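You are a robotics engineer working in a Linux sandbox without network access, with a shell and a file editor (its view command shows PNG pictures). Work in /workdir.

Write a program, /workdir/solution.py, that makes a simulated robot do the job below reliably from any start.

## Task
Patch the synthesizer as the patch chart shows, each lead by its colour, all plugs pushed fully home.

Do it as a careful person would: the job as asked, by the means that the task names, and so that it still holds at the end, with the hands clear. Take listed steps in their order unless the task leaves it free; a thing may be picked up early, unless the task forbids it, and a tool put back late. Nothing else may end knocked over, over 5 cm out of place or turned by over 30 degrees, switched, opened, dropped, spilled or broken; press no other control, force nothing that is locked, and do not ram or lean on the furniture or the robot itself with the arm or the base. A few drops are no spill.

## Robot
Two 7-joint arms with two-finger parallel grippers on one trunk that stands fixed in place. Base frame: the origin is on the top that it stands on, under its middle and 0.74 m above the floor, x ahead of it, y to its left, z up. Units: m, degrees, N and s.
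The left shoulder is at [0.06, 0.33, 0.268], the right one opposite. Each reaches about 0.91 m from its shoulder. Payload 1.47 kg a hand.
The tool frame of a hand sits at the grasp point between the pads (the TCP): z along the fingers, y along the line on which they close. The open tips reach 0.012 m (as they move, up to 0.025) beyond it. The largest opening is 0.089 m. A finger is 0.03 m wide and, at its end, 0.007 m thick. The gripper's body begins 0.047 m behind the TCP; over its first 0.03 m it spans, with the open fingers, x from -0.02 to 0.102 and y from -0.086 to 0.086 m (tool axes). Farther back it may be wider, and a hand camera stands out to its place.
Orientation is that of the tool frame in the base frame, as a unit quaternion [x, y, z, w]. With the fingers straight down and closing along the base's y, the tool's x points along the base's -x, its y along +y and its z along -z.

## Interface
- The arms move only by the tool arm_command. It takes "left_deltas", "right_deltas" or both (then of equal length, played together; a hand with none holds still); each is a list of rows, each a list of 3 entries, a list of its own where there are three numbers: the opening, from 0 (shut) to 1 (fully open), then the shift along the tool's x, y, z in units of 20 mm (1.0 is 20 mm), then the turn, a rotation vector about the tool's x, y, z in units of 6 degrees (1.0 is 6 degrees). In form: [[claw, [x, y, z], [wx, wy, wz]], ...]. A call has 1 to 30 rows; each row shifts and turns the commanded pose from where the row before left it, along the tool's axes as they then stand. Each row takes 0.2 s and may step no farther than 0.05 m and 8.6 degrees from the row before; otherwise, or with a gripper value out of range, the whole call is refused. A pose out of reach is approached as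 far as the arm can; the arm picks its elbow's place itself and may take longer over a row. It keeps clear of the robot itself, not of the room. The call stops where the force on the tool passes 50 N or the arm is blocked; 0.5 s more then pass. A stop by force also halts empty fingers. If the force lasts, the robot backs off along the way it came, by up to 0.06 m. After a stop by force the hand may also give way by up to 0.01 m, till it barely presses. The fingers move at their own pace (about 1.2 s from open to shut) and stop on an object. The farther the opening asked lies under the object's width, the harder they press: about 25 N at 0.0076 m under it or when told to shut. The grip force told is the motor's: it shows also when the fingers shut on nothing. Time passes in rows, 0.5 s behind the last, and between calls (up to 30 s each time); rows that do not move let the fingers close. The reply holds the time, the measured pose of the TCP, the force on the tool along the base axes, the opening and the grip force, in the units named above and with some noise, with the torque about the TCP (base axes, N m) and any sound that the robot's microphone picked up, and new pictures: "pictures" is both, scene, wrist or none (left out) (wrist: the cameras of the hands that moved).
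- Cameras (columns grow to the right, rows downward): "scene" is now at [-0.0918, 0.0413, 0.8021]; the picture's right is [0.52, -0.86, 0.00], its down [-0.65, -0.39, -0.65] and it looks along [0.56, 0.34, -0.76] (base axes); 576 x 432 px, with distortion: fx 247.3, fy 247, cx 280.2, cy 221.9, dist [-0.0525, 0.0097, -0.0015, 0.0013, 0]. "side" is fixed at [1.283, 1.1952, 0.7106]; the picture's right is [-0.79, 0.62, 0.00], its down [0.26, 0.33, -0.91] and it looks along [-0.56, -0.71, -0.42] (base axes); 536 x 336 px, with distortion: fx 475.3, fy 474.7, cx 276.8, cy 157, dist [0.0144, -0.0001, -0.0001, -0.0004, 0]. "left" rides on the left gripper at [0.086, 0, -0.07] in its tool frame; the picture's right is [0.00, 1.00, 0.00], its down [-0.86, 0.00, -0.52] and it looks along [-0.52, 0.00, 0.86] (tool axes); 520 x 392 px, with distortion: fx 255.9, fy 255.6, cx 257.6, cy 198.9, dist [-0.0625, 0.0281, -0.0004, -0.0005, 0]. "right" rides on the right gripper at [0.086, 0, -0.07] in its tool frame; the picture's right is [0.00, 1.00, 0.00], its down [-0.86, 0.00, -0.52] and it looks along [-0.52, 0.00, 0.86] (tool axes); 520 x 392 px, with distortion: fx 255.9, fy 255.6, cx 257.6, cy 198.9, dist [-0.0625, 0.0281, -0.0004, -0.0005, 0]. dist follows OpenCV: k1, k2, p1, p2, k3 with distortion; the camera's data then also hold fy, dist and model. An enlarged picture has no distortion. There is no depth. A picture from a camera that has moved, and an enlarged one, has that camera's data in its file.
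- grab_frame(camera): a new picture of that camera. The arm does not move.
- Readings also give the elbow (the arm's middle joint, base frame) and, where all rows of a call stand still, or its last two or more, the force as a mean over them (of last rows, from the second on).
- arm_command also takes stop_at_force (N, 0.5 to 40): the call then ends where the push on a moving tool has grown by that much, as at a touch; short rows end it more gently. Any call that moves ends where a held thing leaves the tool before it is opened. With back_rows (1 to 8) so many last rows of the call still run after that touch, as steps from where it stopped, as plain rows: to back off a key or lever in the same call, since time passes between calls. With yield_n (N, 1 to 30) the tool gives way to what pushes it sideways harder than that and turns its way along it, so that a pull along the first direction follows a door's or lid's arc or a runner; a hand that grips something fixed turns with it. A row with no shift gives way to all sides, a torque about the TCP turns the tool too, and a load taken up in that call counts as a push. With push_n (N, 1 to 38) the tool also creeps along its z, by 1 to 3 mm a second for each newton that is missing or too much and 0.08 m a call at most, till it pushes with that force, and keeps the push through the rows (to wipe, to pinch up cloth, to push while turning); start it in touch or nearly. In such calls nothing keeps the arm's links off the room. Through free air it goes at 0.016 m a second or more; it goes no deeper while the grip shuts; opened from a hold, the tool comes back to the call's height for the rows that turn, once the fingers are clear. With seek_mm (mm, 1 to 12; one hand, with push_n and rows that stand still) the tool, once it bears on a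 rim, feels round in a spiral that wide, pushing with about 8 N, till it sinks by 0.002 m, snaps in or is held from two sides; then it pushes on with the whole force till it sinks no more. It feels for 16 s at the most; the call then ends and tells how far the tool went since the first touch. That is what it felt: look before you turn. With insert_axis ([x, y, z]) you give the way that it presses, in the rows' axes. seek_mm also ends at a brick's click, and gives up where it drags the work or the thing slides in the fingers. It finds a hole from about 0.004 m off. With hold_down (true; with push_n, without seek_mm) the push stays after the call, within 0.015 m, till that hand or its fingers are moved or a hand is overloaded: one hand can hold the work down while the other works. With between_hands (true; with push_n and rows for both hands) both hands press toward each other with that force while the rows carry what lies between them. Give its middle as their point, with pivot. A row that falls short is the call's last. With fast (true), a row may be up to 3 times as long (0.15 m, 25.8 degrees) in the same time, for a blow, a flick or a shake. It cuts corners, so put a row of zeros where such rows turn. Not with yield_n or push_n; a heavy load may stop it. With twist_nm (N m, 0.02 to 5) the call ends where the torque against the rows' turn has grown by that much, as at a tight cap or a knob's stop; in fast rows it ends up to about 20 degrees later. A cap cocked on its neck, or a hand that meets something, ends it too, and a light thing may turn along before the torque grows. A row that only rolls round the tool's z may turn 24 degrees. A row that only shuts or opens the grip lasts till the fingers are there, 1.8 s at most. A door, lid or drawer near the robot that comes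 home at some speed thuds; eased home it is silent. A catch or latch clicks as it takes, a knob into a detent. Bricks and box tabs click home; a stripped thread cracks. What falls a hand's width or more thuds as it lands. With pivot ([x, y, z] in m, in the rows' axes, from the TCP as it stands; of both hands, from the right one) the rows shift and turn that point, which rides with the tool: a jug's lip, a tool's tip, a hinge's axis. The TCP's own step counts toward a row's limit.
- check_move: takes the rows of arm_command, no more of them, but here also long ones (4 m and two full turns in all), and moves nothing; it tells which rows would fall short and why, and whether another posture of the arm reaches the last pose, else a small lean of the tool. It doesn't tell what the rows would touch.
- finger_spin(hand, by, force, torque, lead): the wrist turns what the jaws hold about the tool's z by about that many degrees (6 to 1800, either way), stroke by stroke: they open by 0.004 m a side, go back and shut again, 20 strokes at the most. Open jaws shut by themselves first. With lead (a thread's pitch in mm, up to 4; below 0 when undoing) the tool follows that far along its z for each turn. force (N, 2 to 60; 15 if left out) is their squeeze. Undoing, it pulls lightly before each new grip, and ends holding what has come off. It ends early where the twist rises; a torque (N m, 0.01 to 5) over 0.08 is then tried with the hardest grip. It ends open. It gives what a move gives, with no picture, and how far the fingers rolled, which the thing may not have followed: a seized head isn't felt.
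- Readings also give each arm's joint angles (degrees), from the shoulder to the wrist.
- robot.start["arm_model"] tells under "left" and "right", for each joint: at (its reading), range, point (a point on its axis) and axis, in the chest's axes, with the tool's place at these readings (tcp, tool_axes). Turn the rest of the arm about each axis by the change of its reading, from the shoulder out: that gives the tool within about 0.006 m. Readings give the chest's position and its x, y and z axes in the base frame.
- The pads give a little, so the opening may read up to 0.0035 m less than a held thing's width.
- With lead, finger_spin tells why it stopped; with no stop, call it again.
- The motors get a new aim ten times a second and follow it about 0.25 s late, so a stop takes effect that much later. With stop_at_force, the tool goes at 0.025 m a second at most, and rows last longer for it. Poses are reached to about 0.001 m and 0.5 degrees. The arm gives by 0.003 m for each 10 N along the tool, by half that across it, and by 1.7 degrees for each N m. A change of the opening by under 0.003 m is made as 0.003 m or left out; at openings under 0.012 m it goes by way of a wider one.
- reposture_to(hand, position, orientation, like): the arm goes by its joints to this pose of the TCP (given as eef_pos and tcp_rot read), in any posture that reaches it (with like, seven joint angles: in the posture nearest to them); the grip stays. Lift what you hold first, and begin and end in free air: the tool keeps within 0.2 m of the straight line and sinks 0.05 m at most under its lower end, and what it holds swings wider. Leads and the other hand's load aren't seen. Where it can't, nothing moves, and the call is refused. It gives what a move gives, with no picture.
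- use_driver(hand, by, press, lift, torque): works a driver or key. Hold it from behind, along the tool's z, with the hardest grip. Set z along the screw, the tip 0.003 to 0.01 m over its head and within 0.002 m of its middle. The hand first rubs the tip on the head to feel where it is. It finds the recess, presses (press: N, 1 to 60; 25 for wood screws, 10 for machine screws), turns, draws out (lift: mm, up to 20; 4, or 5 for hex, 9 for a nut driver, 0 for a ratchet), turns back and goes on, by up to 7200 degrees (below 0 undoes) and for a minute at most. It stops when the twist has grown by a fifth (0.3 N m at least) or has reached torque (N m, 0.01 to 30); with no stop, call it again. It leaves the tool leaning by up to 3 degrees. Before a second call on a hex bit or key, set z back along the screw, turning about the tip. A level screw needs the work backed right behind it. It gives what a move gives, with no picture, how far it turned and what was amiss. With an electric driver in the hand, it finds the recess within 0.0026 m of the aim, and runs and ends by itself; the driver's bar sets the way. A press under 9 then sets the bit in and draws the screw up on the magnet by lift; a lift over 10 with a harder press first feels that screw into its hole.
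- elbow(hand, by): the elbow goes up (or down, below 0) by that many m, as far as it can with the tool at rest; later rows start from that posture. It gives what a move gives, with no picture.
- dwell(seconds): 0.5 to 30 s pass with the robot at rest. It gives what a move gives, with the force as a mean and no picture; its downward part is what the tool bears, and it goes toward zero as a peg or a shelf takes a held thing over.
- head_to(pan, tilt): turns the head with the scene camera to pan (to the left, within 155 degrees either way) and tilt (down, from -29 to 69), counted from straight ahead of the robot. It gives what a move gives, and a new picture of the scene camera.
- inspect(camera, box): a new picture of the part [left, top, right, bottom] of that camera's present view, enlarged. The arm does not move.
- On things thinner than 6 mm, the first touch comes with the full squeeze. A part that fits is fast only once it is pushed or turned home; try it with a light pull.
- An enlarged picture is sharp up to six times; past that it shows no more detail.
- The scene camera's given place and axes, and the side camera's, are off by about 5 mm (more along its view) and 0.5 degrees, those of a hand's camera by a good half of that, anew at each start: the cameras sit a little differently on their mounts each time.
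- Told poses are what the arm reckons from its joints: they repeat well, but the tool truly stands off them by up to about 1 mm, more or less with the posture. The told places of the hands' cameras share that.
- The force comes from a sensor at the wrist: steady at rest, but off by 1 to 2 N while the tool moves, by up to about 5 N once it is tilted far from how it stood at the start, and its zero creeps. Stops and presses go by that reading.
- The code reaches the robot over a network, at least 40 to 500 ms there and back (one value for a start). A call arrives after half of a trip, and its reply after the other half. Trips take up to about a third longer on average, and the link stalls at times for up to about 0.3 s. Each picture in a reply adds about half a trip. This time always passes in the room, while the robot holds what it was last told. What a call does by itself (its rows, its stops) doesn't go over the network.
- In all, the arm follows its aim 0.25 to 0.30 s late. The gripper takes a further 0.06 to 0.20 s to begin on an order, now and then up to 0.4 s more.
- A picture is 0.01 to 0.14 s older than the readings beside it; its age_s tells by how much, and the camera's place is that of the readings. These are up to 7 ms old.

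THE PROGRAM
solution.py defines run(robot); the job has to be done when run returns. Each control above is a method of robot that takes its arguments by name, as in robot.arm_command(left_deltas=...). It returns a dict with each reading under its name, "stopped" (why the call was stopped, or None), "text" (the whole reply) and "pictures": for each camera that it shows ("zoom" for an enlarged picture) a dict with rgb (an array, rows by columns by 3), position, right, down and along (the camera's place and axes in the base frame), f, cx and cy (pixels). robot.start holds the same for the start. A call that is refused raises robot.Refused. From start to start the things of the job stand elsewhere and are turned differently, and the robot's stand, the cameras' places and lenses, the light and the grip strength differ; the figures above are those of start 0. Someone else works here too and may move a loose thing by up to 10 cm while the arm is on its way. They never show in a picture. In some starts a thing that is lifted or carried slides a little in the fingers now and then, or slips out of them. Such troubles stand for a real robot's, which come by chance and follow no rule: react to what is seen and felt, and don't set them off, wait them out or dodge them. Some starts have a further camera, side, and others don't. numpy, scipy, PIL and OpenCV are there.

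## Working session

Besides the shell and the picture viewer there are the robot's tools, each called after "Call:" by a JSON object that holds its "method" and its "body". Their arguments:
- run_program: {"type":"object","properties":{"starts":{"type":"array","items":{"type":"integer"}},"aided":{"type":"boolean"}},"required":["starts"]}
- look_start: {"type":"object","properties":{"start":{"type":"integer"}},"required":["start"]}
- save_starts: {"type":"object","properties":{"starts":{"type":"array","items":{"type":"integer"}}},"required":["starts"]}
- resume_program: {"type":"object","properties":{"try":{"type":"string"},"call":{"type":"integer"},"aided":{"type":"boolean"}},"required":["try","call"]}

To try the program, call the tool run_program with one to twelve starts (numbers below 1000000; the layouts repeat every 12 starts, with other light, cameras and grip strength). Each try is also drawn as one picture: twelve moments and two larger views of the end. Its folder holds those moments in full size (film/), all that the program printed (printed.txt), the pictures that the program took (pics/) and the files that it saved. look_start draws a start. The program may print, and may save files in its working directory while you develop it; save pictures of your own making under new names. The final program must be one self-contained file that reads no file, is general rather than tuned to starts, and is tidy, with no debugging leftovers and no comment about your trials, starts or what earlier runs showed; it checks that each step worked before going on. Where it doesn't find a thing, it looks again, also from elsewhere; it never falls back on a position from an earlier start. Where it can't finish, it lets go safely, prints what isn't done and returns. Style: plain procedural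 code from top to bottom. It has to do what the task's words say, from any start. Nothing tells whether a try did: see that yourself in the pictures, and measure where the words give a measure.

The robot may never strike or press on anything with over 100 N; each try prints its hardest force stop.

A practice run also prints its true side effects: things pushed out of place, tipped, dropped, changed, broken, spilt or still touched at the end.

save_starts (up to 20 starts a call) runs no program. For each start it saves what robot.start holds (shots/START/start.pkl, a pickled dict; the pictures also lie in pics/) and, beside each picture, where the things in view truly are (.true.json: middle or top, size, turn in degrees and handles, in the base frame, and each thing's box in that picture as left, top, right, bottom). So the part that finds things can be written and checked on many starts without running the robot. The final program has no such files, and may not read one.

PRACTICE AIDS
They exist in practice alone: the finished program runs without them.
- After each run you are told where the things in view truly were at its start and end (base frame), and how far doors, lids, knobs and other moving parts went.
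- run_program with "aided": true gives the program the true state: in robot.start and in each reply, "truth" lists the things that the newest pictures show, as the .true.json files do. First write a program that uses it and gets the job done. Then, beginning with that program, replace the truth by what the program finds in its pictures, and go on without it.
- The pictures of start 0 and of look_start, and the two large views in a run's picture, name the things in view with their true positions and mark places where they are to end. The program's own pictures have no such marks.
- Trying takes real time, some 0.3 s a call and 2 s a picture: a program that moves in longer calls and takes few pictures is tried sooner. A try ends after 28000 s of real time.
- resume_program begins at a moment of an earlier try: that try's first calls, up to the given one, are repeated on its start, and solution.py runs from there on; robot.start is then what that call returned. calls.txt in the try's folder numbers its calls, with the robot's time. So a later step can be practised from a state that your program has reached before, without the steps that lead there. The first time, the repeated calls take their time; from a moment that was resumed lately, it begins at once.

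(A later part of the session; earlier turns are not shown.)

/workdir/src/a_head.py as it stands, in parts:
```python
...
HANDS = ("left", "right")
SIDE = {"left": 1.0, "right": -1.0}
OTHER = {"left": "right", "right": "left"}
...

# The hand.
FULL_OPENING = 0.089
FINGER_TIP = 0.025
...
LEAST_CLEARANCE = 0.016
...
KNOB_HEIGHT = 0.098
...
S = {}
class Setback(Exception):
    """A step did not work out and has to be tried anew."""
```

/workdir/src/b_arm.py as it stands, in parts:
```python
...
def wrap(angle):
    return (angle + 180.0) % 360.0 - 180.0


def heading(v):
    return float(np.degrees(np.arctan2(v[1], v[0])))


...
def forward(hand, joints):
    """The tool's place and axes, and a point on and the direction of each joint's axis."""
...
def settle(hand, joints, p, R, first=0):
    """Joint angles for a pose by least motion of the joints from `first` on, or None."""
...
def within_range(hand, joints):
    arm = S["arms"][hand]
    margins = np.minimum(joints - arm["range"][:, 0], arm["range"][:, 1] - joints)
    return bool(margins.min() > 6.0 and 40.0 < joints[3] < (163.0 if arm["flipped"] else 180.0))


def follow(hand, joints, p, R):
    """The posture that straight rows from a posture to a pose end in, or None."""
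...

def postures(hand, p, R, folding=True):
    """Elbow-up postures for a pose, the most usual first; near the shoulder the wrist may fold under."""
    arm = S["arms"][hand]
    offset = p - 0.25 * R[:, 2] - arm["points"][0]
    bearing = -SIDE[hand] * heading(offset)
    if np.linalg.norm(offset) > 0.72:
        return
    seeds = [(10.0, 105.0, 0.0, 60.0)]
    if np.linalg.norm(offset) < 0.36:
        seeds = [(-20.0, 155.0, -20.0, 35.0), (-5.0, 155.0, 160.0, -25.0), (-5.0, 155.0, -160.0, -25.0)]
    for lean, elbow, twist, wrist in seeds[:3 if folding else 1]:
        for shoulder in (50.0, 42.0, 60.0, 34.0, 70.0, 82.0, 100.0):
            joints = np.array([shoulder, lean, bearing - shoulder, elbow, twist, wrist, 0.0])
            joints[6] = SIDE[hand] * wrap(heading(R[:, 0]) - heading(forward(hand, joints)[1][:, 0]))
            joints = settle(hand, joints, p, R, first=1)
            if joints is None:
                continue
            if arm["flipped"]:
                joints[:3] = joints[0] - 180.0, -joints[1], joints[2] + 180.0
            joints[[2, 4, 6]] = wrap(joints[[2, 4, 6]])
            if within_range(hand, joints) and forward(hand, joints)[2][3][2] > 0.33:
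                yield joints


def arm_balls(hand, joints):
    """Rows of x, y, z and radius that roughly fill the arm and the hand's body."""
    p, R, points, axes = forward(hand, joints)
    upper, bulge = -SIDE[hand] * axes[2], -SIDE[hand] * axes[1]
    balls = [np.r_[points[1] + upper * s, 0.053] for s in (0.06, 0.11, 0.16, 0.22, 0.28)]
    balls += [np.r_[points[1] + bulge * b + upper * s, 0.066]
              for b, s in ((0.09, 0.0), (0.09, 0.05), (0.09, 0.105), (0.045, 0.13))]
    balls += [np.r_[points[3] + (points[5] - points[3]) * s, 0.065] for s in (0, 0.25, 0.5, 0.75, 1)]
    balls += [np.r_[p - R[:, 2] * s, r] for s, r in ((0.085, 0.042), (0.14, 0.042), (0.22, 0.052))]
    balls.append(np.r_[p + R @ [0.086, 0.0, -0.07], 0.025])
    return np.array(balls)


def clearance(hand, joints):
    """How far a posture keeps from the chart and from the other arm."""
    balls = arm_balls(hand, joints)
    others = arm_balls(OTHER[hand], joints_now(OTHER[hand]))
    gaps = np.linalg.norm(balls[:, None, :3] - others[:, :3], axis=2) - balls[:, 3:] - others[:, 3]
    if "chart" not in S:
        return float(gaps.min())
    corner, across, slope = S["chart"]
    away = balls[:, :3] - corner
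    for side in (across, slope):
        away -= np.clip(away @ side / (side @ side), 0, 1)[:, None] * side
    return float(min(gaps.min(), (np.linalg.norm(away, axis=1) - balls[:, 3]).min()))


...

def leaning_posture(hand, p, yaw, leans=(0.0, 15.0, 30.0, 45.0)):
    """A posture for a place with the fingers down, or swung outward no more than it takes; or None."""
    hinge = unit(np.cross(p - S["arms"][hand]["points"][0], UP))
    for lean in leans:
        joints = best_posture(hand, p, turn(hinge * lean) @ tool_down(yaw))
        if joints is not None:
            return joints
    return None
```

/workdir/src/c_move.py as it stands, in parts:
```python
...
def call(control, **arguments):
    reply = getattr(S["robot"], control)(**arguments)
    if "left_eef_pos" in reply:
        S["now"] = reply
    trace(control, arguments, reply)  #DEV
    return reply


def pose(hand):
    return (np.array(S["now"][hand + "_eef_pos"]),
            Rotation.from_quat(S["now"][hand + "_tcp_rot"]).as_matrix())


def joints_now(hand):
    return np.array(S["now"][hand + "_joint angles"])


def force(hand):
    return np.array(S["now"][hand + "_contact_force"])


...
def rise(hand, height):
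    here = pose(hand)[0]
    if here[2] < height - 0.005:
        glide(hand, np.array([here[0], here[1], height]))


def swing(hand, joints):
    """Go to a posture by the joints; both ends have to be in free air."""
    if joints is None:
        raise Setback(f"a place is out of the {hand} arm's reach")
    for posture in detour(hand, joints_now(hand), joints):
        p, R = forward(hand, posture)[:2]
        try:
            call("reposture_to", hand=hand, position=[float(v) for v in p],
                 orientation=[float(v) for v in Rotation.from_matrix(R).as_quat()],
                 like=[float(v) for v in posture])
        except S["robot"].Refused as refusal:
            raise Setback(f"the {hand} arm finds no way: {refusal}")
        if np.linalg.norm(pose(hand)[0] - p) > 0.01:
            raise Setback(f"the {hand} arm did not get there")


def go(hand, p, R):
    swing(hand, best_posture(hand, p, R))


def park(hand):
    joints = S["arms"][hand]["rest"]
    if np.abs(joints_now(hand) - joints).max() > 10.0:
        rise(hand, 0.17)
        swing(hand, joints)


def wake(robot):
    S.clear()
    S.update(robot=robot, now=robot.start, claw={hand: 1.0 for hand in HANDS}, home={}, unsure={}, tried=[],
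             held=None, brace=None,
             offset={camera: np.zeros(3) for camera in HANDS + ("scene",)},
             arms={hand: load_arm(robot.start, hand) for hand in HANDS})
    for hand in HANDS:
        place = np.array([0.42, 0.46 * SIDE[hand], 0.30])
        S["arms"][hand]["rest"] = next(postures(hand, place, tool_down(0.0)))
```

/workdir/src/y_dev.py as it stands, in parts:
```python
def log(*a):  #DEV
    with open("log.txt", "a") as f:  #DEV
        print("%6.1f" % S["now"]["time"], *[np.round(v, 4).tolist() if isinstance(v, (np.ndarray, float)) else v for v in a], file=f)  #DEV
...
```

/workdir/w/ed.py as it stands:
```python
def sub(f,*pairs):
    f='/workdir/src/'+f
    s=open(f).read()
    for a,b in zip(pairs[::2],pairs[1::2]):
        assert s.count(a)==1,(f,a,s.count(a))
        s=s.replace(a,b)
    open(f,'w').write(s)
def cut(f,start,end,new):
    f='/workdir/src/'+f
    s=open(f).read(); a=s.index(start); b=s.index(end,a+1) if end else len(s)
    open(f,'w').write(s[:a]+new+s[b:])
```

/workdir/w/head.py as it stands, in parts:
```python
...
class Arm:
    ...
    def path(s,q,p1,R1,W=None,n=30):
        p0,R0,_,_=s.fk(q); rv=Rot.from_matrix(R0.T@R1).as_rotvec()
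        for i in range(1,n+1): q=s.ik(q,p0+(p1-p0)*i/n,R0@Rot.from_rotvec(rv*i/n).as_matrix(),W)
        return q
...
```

```bash
cd /workdir && cp -r src w/src_015 && python3 - <<'E'
import sys; sys.path.insert(0,'w')
from ed import sub,cut
f='src/b_arm.py'
cut(f,'def postures(hand','def arm_balls','''def postures(hand, p, R, folded=False):
    """Elbow-up postures for a pose, the most usual first; near the shoulder the wrist can be folded under."""
    arm = S["arms"][hand]
    offset = p - 0.25 * R[:, 2] - arm["points"][0]
    bearing = -SIDE[hand] * heading(offset)
    seeds = [(10.0, 105.0, 0.0, 60.0)] if np.linalg.norm(offset) > 0.36 else [(-20.0, 155.0, -20.0, 35.0)]
    if folded:
        seeds = [(-5.0, 155.0, 160.0, -25.0), (-5.0, 155.0, -160.0, -25.0)]
    if np.linalg.norm(offset) > (0.36 if folded else 0.72):
        return
    for lean, elbow, twist, wrist in seeds:
        for shoulder in (50.0, 42.0, 60.0, 34.0, 70.0, 82.0, 100.0, 20.0, 118.0, 135.0):
            joints = np.array([shoulder, lean, bearing - shoulder, elbow, twist, wrist, 0.0])
            joints[6] = SIDE[hand] * wrap(heading(R[:, 0]) - heading(forward(hand, joints)[1][:, 0]))
            joints = settle(hand, joints, p, R, first=1)
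            if joints is None or (joints[5] < 0) != folded:
                continue
            if arm["flipped"]:
                joints[:3] = joints[0] - 180.0, -joints[1], joints[2] + 180.0
            joints[[4, 6]] = wrap(joints[[4, 6]])
            if within_range(hand, joints) and forward(hand, joints)[2][3][2] > 0.33:
                yield joints


''')
cut(f,'def clearance(hand','def leaning_posture','''def clearance(hand, joints, floor=-1.0):
    """How far a posture keeps from the chart, the other arm and its own foot, and above a height."""
    balls = arm_balls(hand, joints)
    others = arm_balls(OTHER[hand], joints_now(OTHER[hand]))
    gaps = [(np.linalg.norm(balls[:, None, :3] - others[:, :3], axis=2) - balls[:, 3:] - others[:, 3]).min(),
            (balls[:, 2] - balls[:, 3]).min() - floor]
    away = balls[-7:, :3] - S["arms"][hand]["points"][0]
    away[:, 2] = np.maximum(away[:, 2], 0.0)
    gaps.append((np.linalg.norm(away, axis=1) - balls[-7:, 3]).min() - 0.065)
    if "chart" in S:
        corner, across, slope = S["chart"]
        away = balls[:, :3] - corner
        for side in (across, slope):
            away -= np.clip(away @ side / (side @ side), 0, 1)[:, None] * side
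        gaps.append((np.linalg.norm(away, axis=1) - balls[:, 3]).min())
    return float(min(gaps))


def route(hand, start, end):
    """The postures to swing through so that the arm keeps clear and above the knobs, or None."""
    def clear(a, b):
        shares = np.linspace(0.0, 1.0, 3 + int(np.abs(b - a)[:6].max() / 5.0 + abs(b - a)[6] / 25.0))[1:]
        return all(clearance(hand, a + (b - a) * share, KNOB_HEIGHT) > least
                   for share in sorted(shares, key=lambda share: abs(share - 0.6)))

    least = min(0.012, clearance(hand, start, KNOB_HEIGHT), clearance(hand, end, KNOB_HEIGHT)) - 0.004
    if clear(start, end):
        return [end]
    chance = np.random.default_rng(0)
    for spread in np.linspace(0.1, 1.0, 400):
        shares = 0.5 + spread * np.repeat(chance.uniform(-0.5, 0.5, 2), [4, 3])
        between = start + (end - start) * shares + spread * chance.normal(0.0, 25.0, 7)
        if within_range(hand, between) and clear(start, between) and clear(between, end):
            return [between, end]
    return None


def best_posture(hand, p, R, onward=None, folded=False):
    """A posture for a pose that keeps well clear, also at a pose that it goes on to in a line; or None."""
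    best, widest = None, LEAST_CLEARANCE
    for joints in postures(hand, np.asarray(p, float), R, folded):
        last = joints if onward is None else follow(hand, joints, *onward)
        clear = 0.0 if last is None else min(clearance(hand, joints), clearance(hand, last))
        if clear > 0.03:
            return joints
        if clear > widest:
            best, widest = joints, clear
    return best


''')
cut(f,'def leaning_posture','    """A posture for a place with','def leaning_posture(hand, p, yaw):\n')
sub(f,'for lean in leans:','for lean in (0.0, 15.0, 30.0, 45.0, 60.0):')
sub(f,'''    balls += [np.r_[p - R[:, 2] * s, r] for s, r in ((0.085, 0.042), (0.14, 0.042), (0.22, 0.052))]
    balls.append(np.r_[p + R @ [0.086, 0.0, -0.07], 0.025])
    return np.array(balls)''','''    return np.vstack([balls, np.c_[p + HAND_BALLS[:, :3] @ R.T, HAND_BALLS[:, 3]]])''')
sub(f,'''    away = balls[-7:, :3] - S["arms"][hand]["points"][0]''','''    away = balls[-len(HAND_BALLS):, :3] - S["arms"][hand]["points"][0]''')
sub(f,'''balls[-7:, 3]).min() - 0.065)''','''HAND_BALLS[:, 3]).min() - FOOT_RADIUS)''')
sub(f,'(163.0 if arm["flipped"] else 180.0)','(163.0 if arm["flipped"] else 173.0)')
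sub('src/a_head.py','''# The hand.
FULL_OPENING''','''# The arm and the hand; the balls, as places in the tool's frame and radii, roughly fill the hand.
FOOT_RADIUS = 0.065
HAND_BALLS = np.array([[0.0, 0.0, 0.005, 0.02], [0.0, -0.03, -0.06, 0.03], [0.0, 0.03, -0.06, 0.03],
                       [0.086, 0.0, -0.07, 0.025], [0.0, 0.0, -0.085, 0.042], [0.0, 0.0, -0.14, 0.042],
                       [0.0, 0.0, -0.22, 0.052]])
FULL_OPENING''')
f='src/c_move.py'
cut(f,'def swing(hand','def go(hand','''def stride(hand, joints, halvings=3):
    """One move by the joints; the robot grants only short ones with a thing in the hand, so a refused one is halved."""
    p, R = forward(hand, joints)[:2]
    try:
        reply = call("reposture_to", hand=hand, position=[float(v) for v in p],
                     orientation=[float(v) for v in Rotation.from_matrix(R).as_quat()],
                     like=[float(v) for v in joints])
    except S["robot"].Refused as refusal:
        log("refused", hand, joints, halvings)  #DEV
        if not halvings:
            raise Setback(f"the {hand} arm finds no way: {refusal}")
        stride(hand, (joints_now(hand) + joints) / 2, halvings - 1)
        return stride(hand, joints, halvings - 1)
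    if reply["stopped"] or np.linalg.norm(pose(hand)[0] - p) > 0.01:
        raise Setback(f"the {hand} arm did not get where it was sent")


def swing(hand, joints, wary=False):
    """Go to a posture by the joints, through free air; if wary, in short strides, feeling for a pull on the lead."""
    stations = None if joints is None else route(hand, joints_now(hand), joints)
    if stations is None:
        raise Setback(f"a place is out of the {hand} arm's reach")
    log("swing", hand, len(stations))  #DEV
    for station in stations:
        start = joints_now(hand)
        length = np.linalg.norm(forward(hand, station)[0] - pose(hand)[0])
        count = int(1 + max(np.abs(station - start)[:6].max() / 70.0, wary * length / 0.035))
        for share in np.arange(1, count + 1) / count:
            stride(hand, start + (station - start) * share)
            if wary and np.linalg.norm(force(hand) - S["held"]["force"]) > 4.0:
                raise Setback(f"the {S['held']['colour']} lead has caught")


''')
sub(f,'''def wake(robot):''','''def park_both():
    """Move both arms out of the way, first one that the other does not hinder."""
    for hand in HANDS:
        rise(hand, 0.17)
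    for hand in sorted(HANDS, key=lambda hand: route(hand, joints_now(hand), S["arms"][hand]["rest"]) is None):
        park(hand)


def wake(robot):''')
E
grep -n "for hand in HANDS:" -A1 src/h_survey.py src/z_main.py | grep -B1 "park(hand)"; cat w/t22.py | head -50; grep -h "yel" -A45 runs/015_start11[2579]/log.txt | grep -A22 "JOB yellow right 1" | grep "rep R" | cut -c1-120 | tail -4
```

```text
src/h_survey.py:44:        for hand in HANDS:
src/h_survey.py-45-            park(hand)
--
src/h_survey.py:125:    for hand in HANDS:
src/h_survey.py-126-        park(hand)
--
src/z_main.py:4:    for hand in HANDS:
src/z_main.py-5-        park(hand)
--
src/z_main.py:55:    for hand in HANDS:
src/z_main.py-56-        park(hand)
import sys,time; sys.path.insert(0,'w')
from dev import *
g=lib(); g['log']=lambda *a: 0; globals().update(g)
def cable(a,b,n=400):
    return a+np.linspace(0,1,n)[:,None]*(b-a)
for i in range(12):
    st=start(g,i); S.update(home={},tried=[],held=None)
    S['now']=dict(st)
    for h in HANDS: S['now'][h+'_joint angles']=next(postures(h,np.array([0.42,0.46*SIDE[h],0.3]),tool_down(0)))
    S['jacks'],S['chart']=read_chart(load(pics(11,108+i)[11])); set_panel(panel0(i))
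    loose={c:[dict(colour=c,centre=p,axis=t,likeness=3.5) for k,p,t in all_plugs(i) if k==c] for c in COLOURS}
    S['clutter']={c:np.vstack([np.vstack([cable(p['centre'],p['centre']+0.17*p['axis'],170),cable(p['centre']-0.012*p['axis'],p['centre']+0.012*p['axis'],80)]) for p in loose[c]]) for c in COLOURS}
    out=[]; t0=time.time()
    while loose:
        c=next_lead(loose); P=loose.pop(c); j=choose_job(P)
        w=from_panel(j['way'][0]) if j['way'] else [9,9]; w2=from_panel(j['way'][-1]) if j['way'] else [9,9]
        out.append('%s %s%s%s b%d (%.2f %.2f)'%(c[:3],j['hand'][0],j['jack'],' t%d'%j['tilt'] if j['tilt'] else '',bend(j['plug'],P),w[0]+0.03*np.sign(w2[0]-w[0]),w[1]+0.07))
        a,b=np.array(S['jacks'][c])*PITCH; far=0.04+(0.32-(b-a))/2
        S['clutter'][c]=np.vstack([cable(on_panel(a,0.04,0),on_panel(a+0.02,far,0),140),cable(on_panel(b,0.04,0),on_panel(b-0.02,far,0),140),cable(on_panel(a,far,0),on_panel(b,far,0),int(1000*(b-a)))])
        for k in S['jacks'][c]: S['home'][k]=c
    print(i,S['panel'][0][:2].round(2),' | '.join(out),round(time.time()-t0,1))
1083.0    #788 rep R [0.4951, -0.0524, 0.1475] [50, 14, -19, 113, 6, 53, -48] F [-0.3, 0.2, 0.3] 0.0204  
1102.5    #800 rep R [0.5169, -0.0708, 0.1553] [49, 22, -25, 100, 14, 67, 20] F [-0.4, 0.6, -0.1] 0.0139  
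 996.1    #631 rep R [0.5242, -0.1651, 0.1482] [49, 11, -30, 119, 7, 51, -63] F [0.7, 0.6, -0.9] 0.0203  
1017.1    #643 rep R [0.511, -0.1981, 0.1551] [48, 12, -34, 115, 9, 62, 8] F [0.7, 1.0, -1.0] 0.014  Traceback (most recent call last):
  File "<stdin>", line 4, in <module>
  File "/workdir/w/ed.py", line 10, in cut
    s=open(f).read(); a=s.index(start); b=s.index(end,a+1) if end else len(s)
      ~~~~^^^
FileNotFoundError: [Errno 2] No such file or directory: '/workdir/src/src/b_arm.py'
```

```bash
cd /workdir; ls; ls src w; wc -l src/*; cat build.py; cat w/ed.py
```

```text
build.py
pics
runs
shots
solution.py
src
start0
w
src:
a_head.py
b_arm.py
c_move.py
d_cam.py
e_chart.py
f_panel.py
g_plugs.py
h_survey.py
i_plan.py
j_handle.py
y_dev.py
z_main.py

w:
a.png
b.png
base.py
cam.py
dev.py
e1.py
e2.py
e3.py
ed.py
edit1.py
edit2.py
edit3.py
edit4.py
exp.py
head.py
kin.py
m.py
mont.py
rep.py
s1.py
scene0.png
scene1.png
scene2.png
side0.png
side1.png
side2.png
sp.py
src_015
t1.py
t10.py
t11.py
t12.py
t13.py
t14.py
t15.py
t16.py
t17.py
t18.py
t19.py
t2.py
t20.py
t21.py
t22.py
t23.py
t24.py
t25.py
t26.py
t27.py
t28.py
t29.py
t3.py
t30.py
t31.py
t32.py
t33.py
t34.py
t35.py
t4.py
t5.py
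t6.py
t7.py
t8.py
t9.py
x14.py
x16.py
x17.py
   77 src/a_head.py
  183 src/b_arm.py
  114 src/c_move.py
   87 src/d_cam.py
   93 src/e_chart.py
  101 src/f_panel.py
  143 src/g_plugs.py
  154 src/h_survey.py
  131 src/i_plan.py
  312 src/j_handle.py
   15 src/y_dev.py
   98 src/z_main.py
 1508 total
import sys,glob,re
main=sys.argv[1] if len(sys.argv)>1 and sys.argv[1].endswith('.py') else 'src/z_main.py'
text=''.join(open(f).read() for f in sorted(glob.glob('src/[a-y]_*.py')))+open(main).read()
if 'final' in sys.argv:
    text=''.join(l for l in text.splitlines(True) if '#DEV' not in l)
    text=re.sub(r'\n{4,}','\n\n\n',text).rstrip()+'\n'
compile(text,'solution.py','exec')
open('solution.py','w').write(text); print(len(text.splitlines()),'lines')
def sub(f,*pairs):
    f='/workdir/src/'+f
    s=open(f).read()
    for a,b in zip(pairs[::2],pairs[1::2]):
        assert s.count(a)==1,(f,a,s.count(a))
        s=s.replace(a,b)
    open(f,'w').write(s)
def cut(f,start,end,new):
    f='/workdir/src/'+f
    s=open(f).read(); a=s.index(start); b=s.index(end,a+1) if end else len(s)
    open(f,'w').write(s[:a]+new+s[b:])
```

```bash
cd /workdir; cat src/a_head.py src/b_arm.py src/c_move.py
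```

```text
"""Patch the synthesizer as its patch chart shows.

A hand camera reads the chart and finds the jacks. Each lead is then taken
plug by plug: one hand sets the plug in its jack and pushes it home while the
other one braces the synthesizer from behind. Lengths are in metres, angles in
degrees and forces in newtons.
"""
import cv2
import numpy as np
from scipy.ndimage import gaussian_filter1d
from scipy.optimize import least_squares
from scipy.spatial.transform import Rotation

HANDS = ("left", "right")
SIDE = {"left": 1.0, "right": -1.0}
OTHER = {"left": "right", "right": "left"}
UP = np.array([0.0, 0.0, 1.0])
STILL = [0.0, 0.0, 0.0]

# The hand.
FULL_OPENING = 0.089
FINGER_TIP = 0.025
FINGER_THICKNESS = 0.007
FINGER_CORNER = (0.015, 0.0444, 0.0101)
LEAST_CLEARANCE = 0.016

# The synthesizer. Places on it are given along the row of jacks, out from the panel and up.
JACKS = 14
PITCH = 0.034
JACK_HEIGHT = 0.048
CASE_DEPTH = 0.110
KNOB_HEIGHT = 0.098
KNOB_ROWS = (-0.045, -0.085)
MAT_HEIGHT = 0.012

# The chart, from the middle of its row of dots.
DOT_HEIGHT = 0.19
CHART_MARGIN = 0.2
CHART_WIDTH = 0.42
CHART_SLOPE = (0.135, -0.267)
CHART_TOP = (-0.036, 0.077)

# A plug, along its axis from the middle of its barrel; the cable leaves on the plus side.
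BARREL_RADIUS = 0.0068
BARREL_ENDS = (-0.0129, 0.01245)
SLEEVE_RADII = (0.0045, 0.003)
SLEEVE_END = 0.0224
CABLE_RADIUS = 0.002
COLLAR = -0.0155
PIN_TIP = -0.0455
LYING_HEIGHTS = (0.007, MAT_HEIGHT + 0.007)

# The grip on a plug: the opening before and after it, and the TCP behind and above the barrel's middle.
GRIP_OPENING = 0.027
RELEASE_OPENING = 0.021
GRIP_BACK = 0.0055
GRIP_DEPTH = 0.020

# A lead that hangs by one plug: how far behind the TCP the other one hangs, and the way that lays it down
# stretched out, as distances from the place where that plug comes to lie and heights of the TCP.
HANG_BEHIND = 0.07
LAYING_WAY = ((-0.03, 0.44), (-0.03, 0.39), (0.12, 0.30), (0.22, 0.18))
CARRY_HEIGHT = 0.155

# For each colour: its range of hues, the channel that is strong in it, the one that is weak, and
# by what share of the brightness they differ at least.
COLOURS = {"red": (-20, 12, 0, 1, 0.46), "orange": (12, 32, 0, 1, 0.37), "yellow": (33, 65, 1, 2, 0.36),
           "green": (80, 170, 1, 0, 0.20), "blue": (195, 248, 2, 0, 0.30), "purple": (252, 330, 2, 1, 0.20)}

# What is known so far: the last readings, the arms, the chart, the panel and the leads.
S = {}


class Setback(Exception):
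    """A step did not work out and has to be tried anew."""


# ---------------------------------------------------------------- arm geometry

def unit(v):
    return np.asarray(v, float) / np.linalg.norm(v)


def wrap(angle):
    return (angle + 180.0) % 360.0 - 180.0


def heading(v):
    return float(np.degrees(np.arctan2(v[1], v[0])))


def level(yaw):
    return np.array([np.cos(np.radians(yaw)), np.sin(np.radians(yaw)), 0.0])


def turn(vector):
    """The matrix of a rotation vector given in degrees."""
    return cv2.Rodrigues(np.radians(np.asarray(vector, float)))[0]


def turn_between(start, end):
    """The rotation vector, in degrees and in the axes of start, that leads to end."""
    return Rotation.from_matrix(start.T @ end).as_rotvec(degrees=True)


def tool_down(yaw, tilt=0.0, roll=0.0):
    """Fingers down, the camera's side toward yaw; tilt swings them away from it, roll to its left."""
    return turn([0, 0, yaw]) @ np.diag([1.0, -1.0, -1.0]) @ turn([0, -tilt, 0]) @ turn([roll, 0, 0])


def load_arm(start, hand):
    model = start["arm_model"][hand]
    chest = np.array(start["chest position"])
    return {"at": np.array(model["at"]), "range": np.array(model["range"]),
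            "points": np.array(model["point"]) + chest,
            "axes": np.array([unit(a) for a in model["axis"]]),
            "tcp": np.array(model["tcp"]) + chest,
            "tool": Rotation.from_matrix(np.array(model["tool_axes"]).T).as_matrix(),
            "flipped": model["at"][0] < -30.0}


def forward(hand, joints):
    """The tool's place and axes, and a point on and the direction of each joint's axis."""
    arm = S["arms"][hand]
    R, shift, points, axes = np.eye(3), np.zeros(3), [], []
    for point, axis, angle in zip(arm["points"], arm["axes"], joints - arm["at"]):
        points.append(R @ point + shift)
        axes.append(R @ axis)
        step = turn(axis * angle)
        shift = shift + R @ (point - step @ point)
        R = R @ step
    return R @ arm["tcp"] + shift, R @ arm["tool"], np.array(points), np.array(axes)


def settle(hand, joints, p, R, first=0):
    """Joint angles for a pose by least motion of the joints from `first` on, or None."""
    joints = np.array(joints, float)
    for _ in range(25):
        here, now, points, axes = forward(hand, joints)
        error = np.r_[p - here, 0.3 * Rotation.from_matrix(R @ now.T).as_rotvec()]
        if np.abs(error).max() < 2e-4:
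            return joints
        J = np.vstack([np.cross(axes, here - points).T, 0.3 * axes.T])[:, first:]
        step = np.degrees(J.T @ np.linalg.solve(J @ J.T + 2e-5 * np.eye(6), error))
        joints[first:] += step / max(1.0, np.abs(step).max() / 20.0)
    return None


def within_range(hand, joints):
    arm = S["arms"][hand]
    margins = np.minimum(joints - arm["range"][:, 0], arm["range"][:, 1] - joints)
    return bool(margins.min() > 6.0 and 40.0 < joints[3] < (163.0 if arm["flipped"] else 180.0))


def follow(hand, joints, p, R):
    """The posture that straight rows from a posture to a pose end in, or None."""
    start, turned = forward(hand, joints)[:2]
    vector = turn_between(turned, R)
    steps = int(1 + max(np.linalg.norm(p - start) / 0.04, np.linalg.norm(vector) / 12.0))
    for share in np.arange(1, steps + 1) / steps:
        joints = settle(hand, joints, start + (p - start) * share, turned @ turn(vector * share))
        if joints is None or not within_range(hand, joints):
            return None
    return joints


def postures(hand, p, R, folding=True):
    """Elbow-up postures for a pose, the most usual first; near the shoulder the wrist may fold under."""
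    arm = S["arms"][hand]
    offset = p - 0.25 * R[:, 2] - arm["points"][0]
    bearing = -SIDE[hand] * heading(offset)
    if np.linalg.norm(offset) > 0.72:
        return
    seeds = [(10.0, 105.0, 0.0, 60.0)]
    if np.linalg.norm(offset) < 0.36:
        seeds = [(-20.0, 155.0, -20.0, 35.0), (-5.0, 155.0, 160.0, -25.0), (-5.0, 155.0, -160.0, -25.0)]
    for lean, elbow, twist, wrist in seeds[:3 if folding else 1]:
        for shoulder in (50.0, 42.0, 60.0, 34.0, 70.0, 82.0, 100.0):
            joints = np.array([shoulder, lean, bearing - shoulder, elbow, twist, wrist, 0.0])
            joints[6] = SIDE[hand] * wrap(heading(R[:, 0]) - heading(forward(hand, joints)[1][:, 0]))
            joints = settle(hand, joints, p, R, first=1)
            if joints is None:
                continue
            if arm["flipped"]:
                joints[:3] = joints[0] - 180.0, -joints[1], joints[2] + 180.0
            joints[[2, 4, 6]] = wrap(joints[[2, 4, 6]])
            if within_range(hand, joints) and forward(hand, joints)[2][3][2] > 0.33:
                yield joints


def arm_balls(hand, joints):
    """Rows of x, y, z and radius that roughly fill the arm and the hand's body."""
    p, R, points, axes = forward(hand, joints)
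    upper, bulge = -SIDE[hand] * axes[2], -SIDE[hand] * axes[1]
    balls = [np.r_[points[1] + upper * s, 0.053] for s in (0.06, 0.11, 0.16, 0.22, 0.28)]
    balls += [np.r_[points[1] + bulge * b + upper * s, 0.066]
              for b, s in ((0.09, 0.0), (0.09, 0.05), (0.09, 0.105), (0.045, 0.13))]
    balls += [np.r_[points[3] + (points[5] - points[3]) * s, 0.065] for s in (0, 0.25, 0.5, 0.75, 1)]
    balls += [np.r_[p - R[:, 2] * s, r] for s, r in ((0.085, 0.042), (0.14, 0.042), (0.22, 0.052))]
    balls.append(np.r_[p + R @ [0.086, 0.0, -0.07], 0.025])
    return np.array(balls)


def clearance(hand, joints):
    """How far a posture keeps from the chart and from the other arm."""
    balls = arm_balls(hand, joints)
    others = arm_balls(OTHER[hand], joints_now(OTHER[hand]))
    gaps = np.linalg.norm(balls[:, None, :3] - others[:, :3], axis=2) - balls[:, 3:] - others[:, 3]
    if "chart" not in S:
        return float(gaps.min())
    corner, across, slope = S["chart"]
    away = balls[:, :3] - corner
    for side in (across, slope):
        away -= np.clip(away @ side / (side @ side), 0, 1)[:, None] * side
    return float(min(gaps.min(), (np.linalg.norm(away, axis=1) - balls[:, 3]).min()))


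def way_clearance(hand, start, end):
    """How far a swing between two postures keeps from the chart, the other arm and the knobs."""
    steps = [start + (end - start) * share for share in np.linspace(0.1, 1.0, 10)]
    return min(min(clearance(hand, joints), forward(hand, joints)[0][2] - 0.125) for joints in steps)


def detour(hand, start, end):
    """The postures to swing through; where it is tight, the wrist turns earlier or later than the arm."""
    best, widest = [end], way_clearance(hand, start, end)
    for arm, wrist in ((0.5, 1.0), (0.3, 0.8), (0.0, 0.7), (0.8, 0.3), (1.0, 0.5), (0.5, 0.0), (0.0, 1.0), (1.0, 0.0)):
        if widest > 0.008:
            break
        between = start + (end - start) * np.repeat([arm, wrist], [4, 3])
        clear = min(way_clearance(hand, start, between), way_clearance(hand, between, end))
        if clear > widest + 0.004:
            best, widest = [between, end], clear
    log("swing", hand, widest, len(best))  #DEV
    return best


def best_posture(hand, p, R, onward=None, folding=True):
    """A posture for a pose that keeps well clear, also at a pose that it goes on to in a line; or None."""
    best, widest = None, LEAST_CLEARANCE
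    for joints in postures(hand, np.asarray(p, float), R, folding):
        last = joints if onward is None else follow(hand, joints, *onward)
        clear = 0.0 if last is None else min(clearance(hand, joints), clearance(hand, last))
        if clear > 0.03:
            return joints
        if clear > widest:
            best, widest = joints, clear
    return best


def leaning_posture(hand, p, yaw, leans=(0.0, 15.0, 30.0, 45.0)):
    """A posture for a place with the fingers down, or swung outward no more than it takes; or None."""
    hinge = unit(np.cross(p - S["arms"][hand]["points"][0], UP))
    for lean in leans:
        joints = best_posture(hand, p, turn(hinge * lean) @ tool_down(yaw))
        if joints is not None:
            return joints
    return None


# ---------------------------------------------------------------- moving

def call(control, **arguments):
    reply = getattr(S["robot"], control)(**arguments)
    if "left_eef_pos" in reply:
        S["now"] = reply
    trace(control, arguments, reply)  #DEV
    return reply


def pose(hand):
    return (np.array(S["now"][hand + "_eef_pos"]),
            Rotation.from_quat(S["now"][hand + "_tcp_rot"]).as_matrix())


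def joints_now(hand):
    return np.array(S["now"][hand + "_joint angles"])


def force(hand):
    return np.array(S["now"][hand + "_contact_force"])


def torque(hand):
    return np.array(S["now"][hand + "_wrist_torque"])


def grip_width(hand):
    return S["now"][hand + "_grip_width"]


def row(hand, shift=STILL, spin=STILL):
    """One row from a shift in metres and a turn in degrees, both in the tool's axes."""
    return [S["claw"][hand], [float(v) / 0.02 for v in shift], [float(v) / 6.0 for v in spin]]


def play(hand, rows, **options):
    for first in range(0, len(rows), 30):
        reply = call("arm_command", **{hand + "_deltas": rows[first:first + 30]}, **options)
        if reply["stopped"]:
            break
    return reply


def set_grip(hand, width):
    S["claw"][hand] = float(width) / FULL_OPENING
    return play(hand, [row(hand)])


def glide(hand, p, R=None, step=0.04, **options):
    """Move the tool along a straight line."""
    here, now = pose(hand)
    vector = np.zeros(3) if R is None else turn_between(now, R)
    count = int(1 + max(np.linalg.norm(p - here) / step, np.linalg.norm(vector) / 8.0))
    rows = []
    for _ in range(count):
        rows.append(row(hand, now.T @ (p - here) / count, vector / count))
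        now = now @ turn(vector / count)
    return play(hand, rows, **options)


def line_up(hand, p, R):
    """Move to a pose close by and take out what is left of the error."""
    glide(hand, p, R, step=0.01)
    for _ in range(2):
        miss = pose(hand)[0] - p
        if np.linalg.norm(miss) > 0.0007:
            glide(hand, p + 0.35 * miss, R)


def rise(hand, height):
    here = pose(hand)[0]
    if here[2] < height - 0.005:
        glide(hand, np.array([here[0], here[1], height]))


def swing(hand, joints):
    """Go to a posture by the joints; both ends have to be in free air."""
    if joints is None:
        raise Setback(f"a place is out of the {hand} arm's reach")
    for posture in detour(hand, joints_now(hand), joints):
        p, R = forward(hand, posture)[:2]
        try:
            call("reposture_to", hand=hand, position=[float(v) for v in p],
                 orientation=[float(v) for v in Rotation.from_matrix(R).as_quat()],
                 like=[float(v) for v in posture])
        except S["robot"].Refused as refusal:
            raise Setback(f"the {hand} arm finds no way: {refusal}")
        if np.linalg.norm(pose(hand)[0] - p) > 0.01:
            raise Setback(f"the {hand} arm did not get there")


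def go(hand, p, R):
    swing(hand, best_posture(hand, p, R))


def park(hand):
    joints = S["arms"][hand]["rest"]
    if np.abs(joints_now(hand) - joints).max() > 10.0:
        rise(hand, 0.17)
        swing(hand, joints)


def wake(robot):
    S.clear()
    S.update(robot=robot, now=robot.start, claw={hand: 1.0 for hand in HANDS}, home={}, unsure={}, tried=[],
             held=None, brace=None,
             offset={camera: np.zeros(3) for camera in HANDS + ("scene",)},
             arms={hand: load_arm(robot.start, hand) for hand in HANDS})
    for hand in HANDS:
        place = np.array([0.42, 0.46 * SIDE[hand], 0.30])
        S["arms"][hand]["rest"] = next(postures(hand, place, tool_down(0.0)))
```

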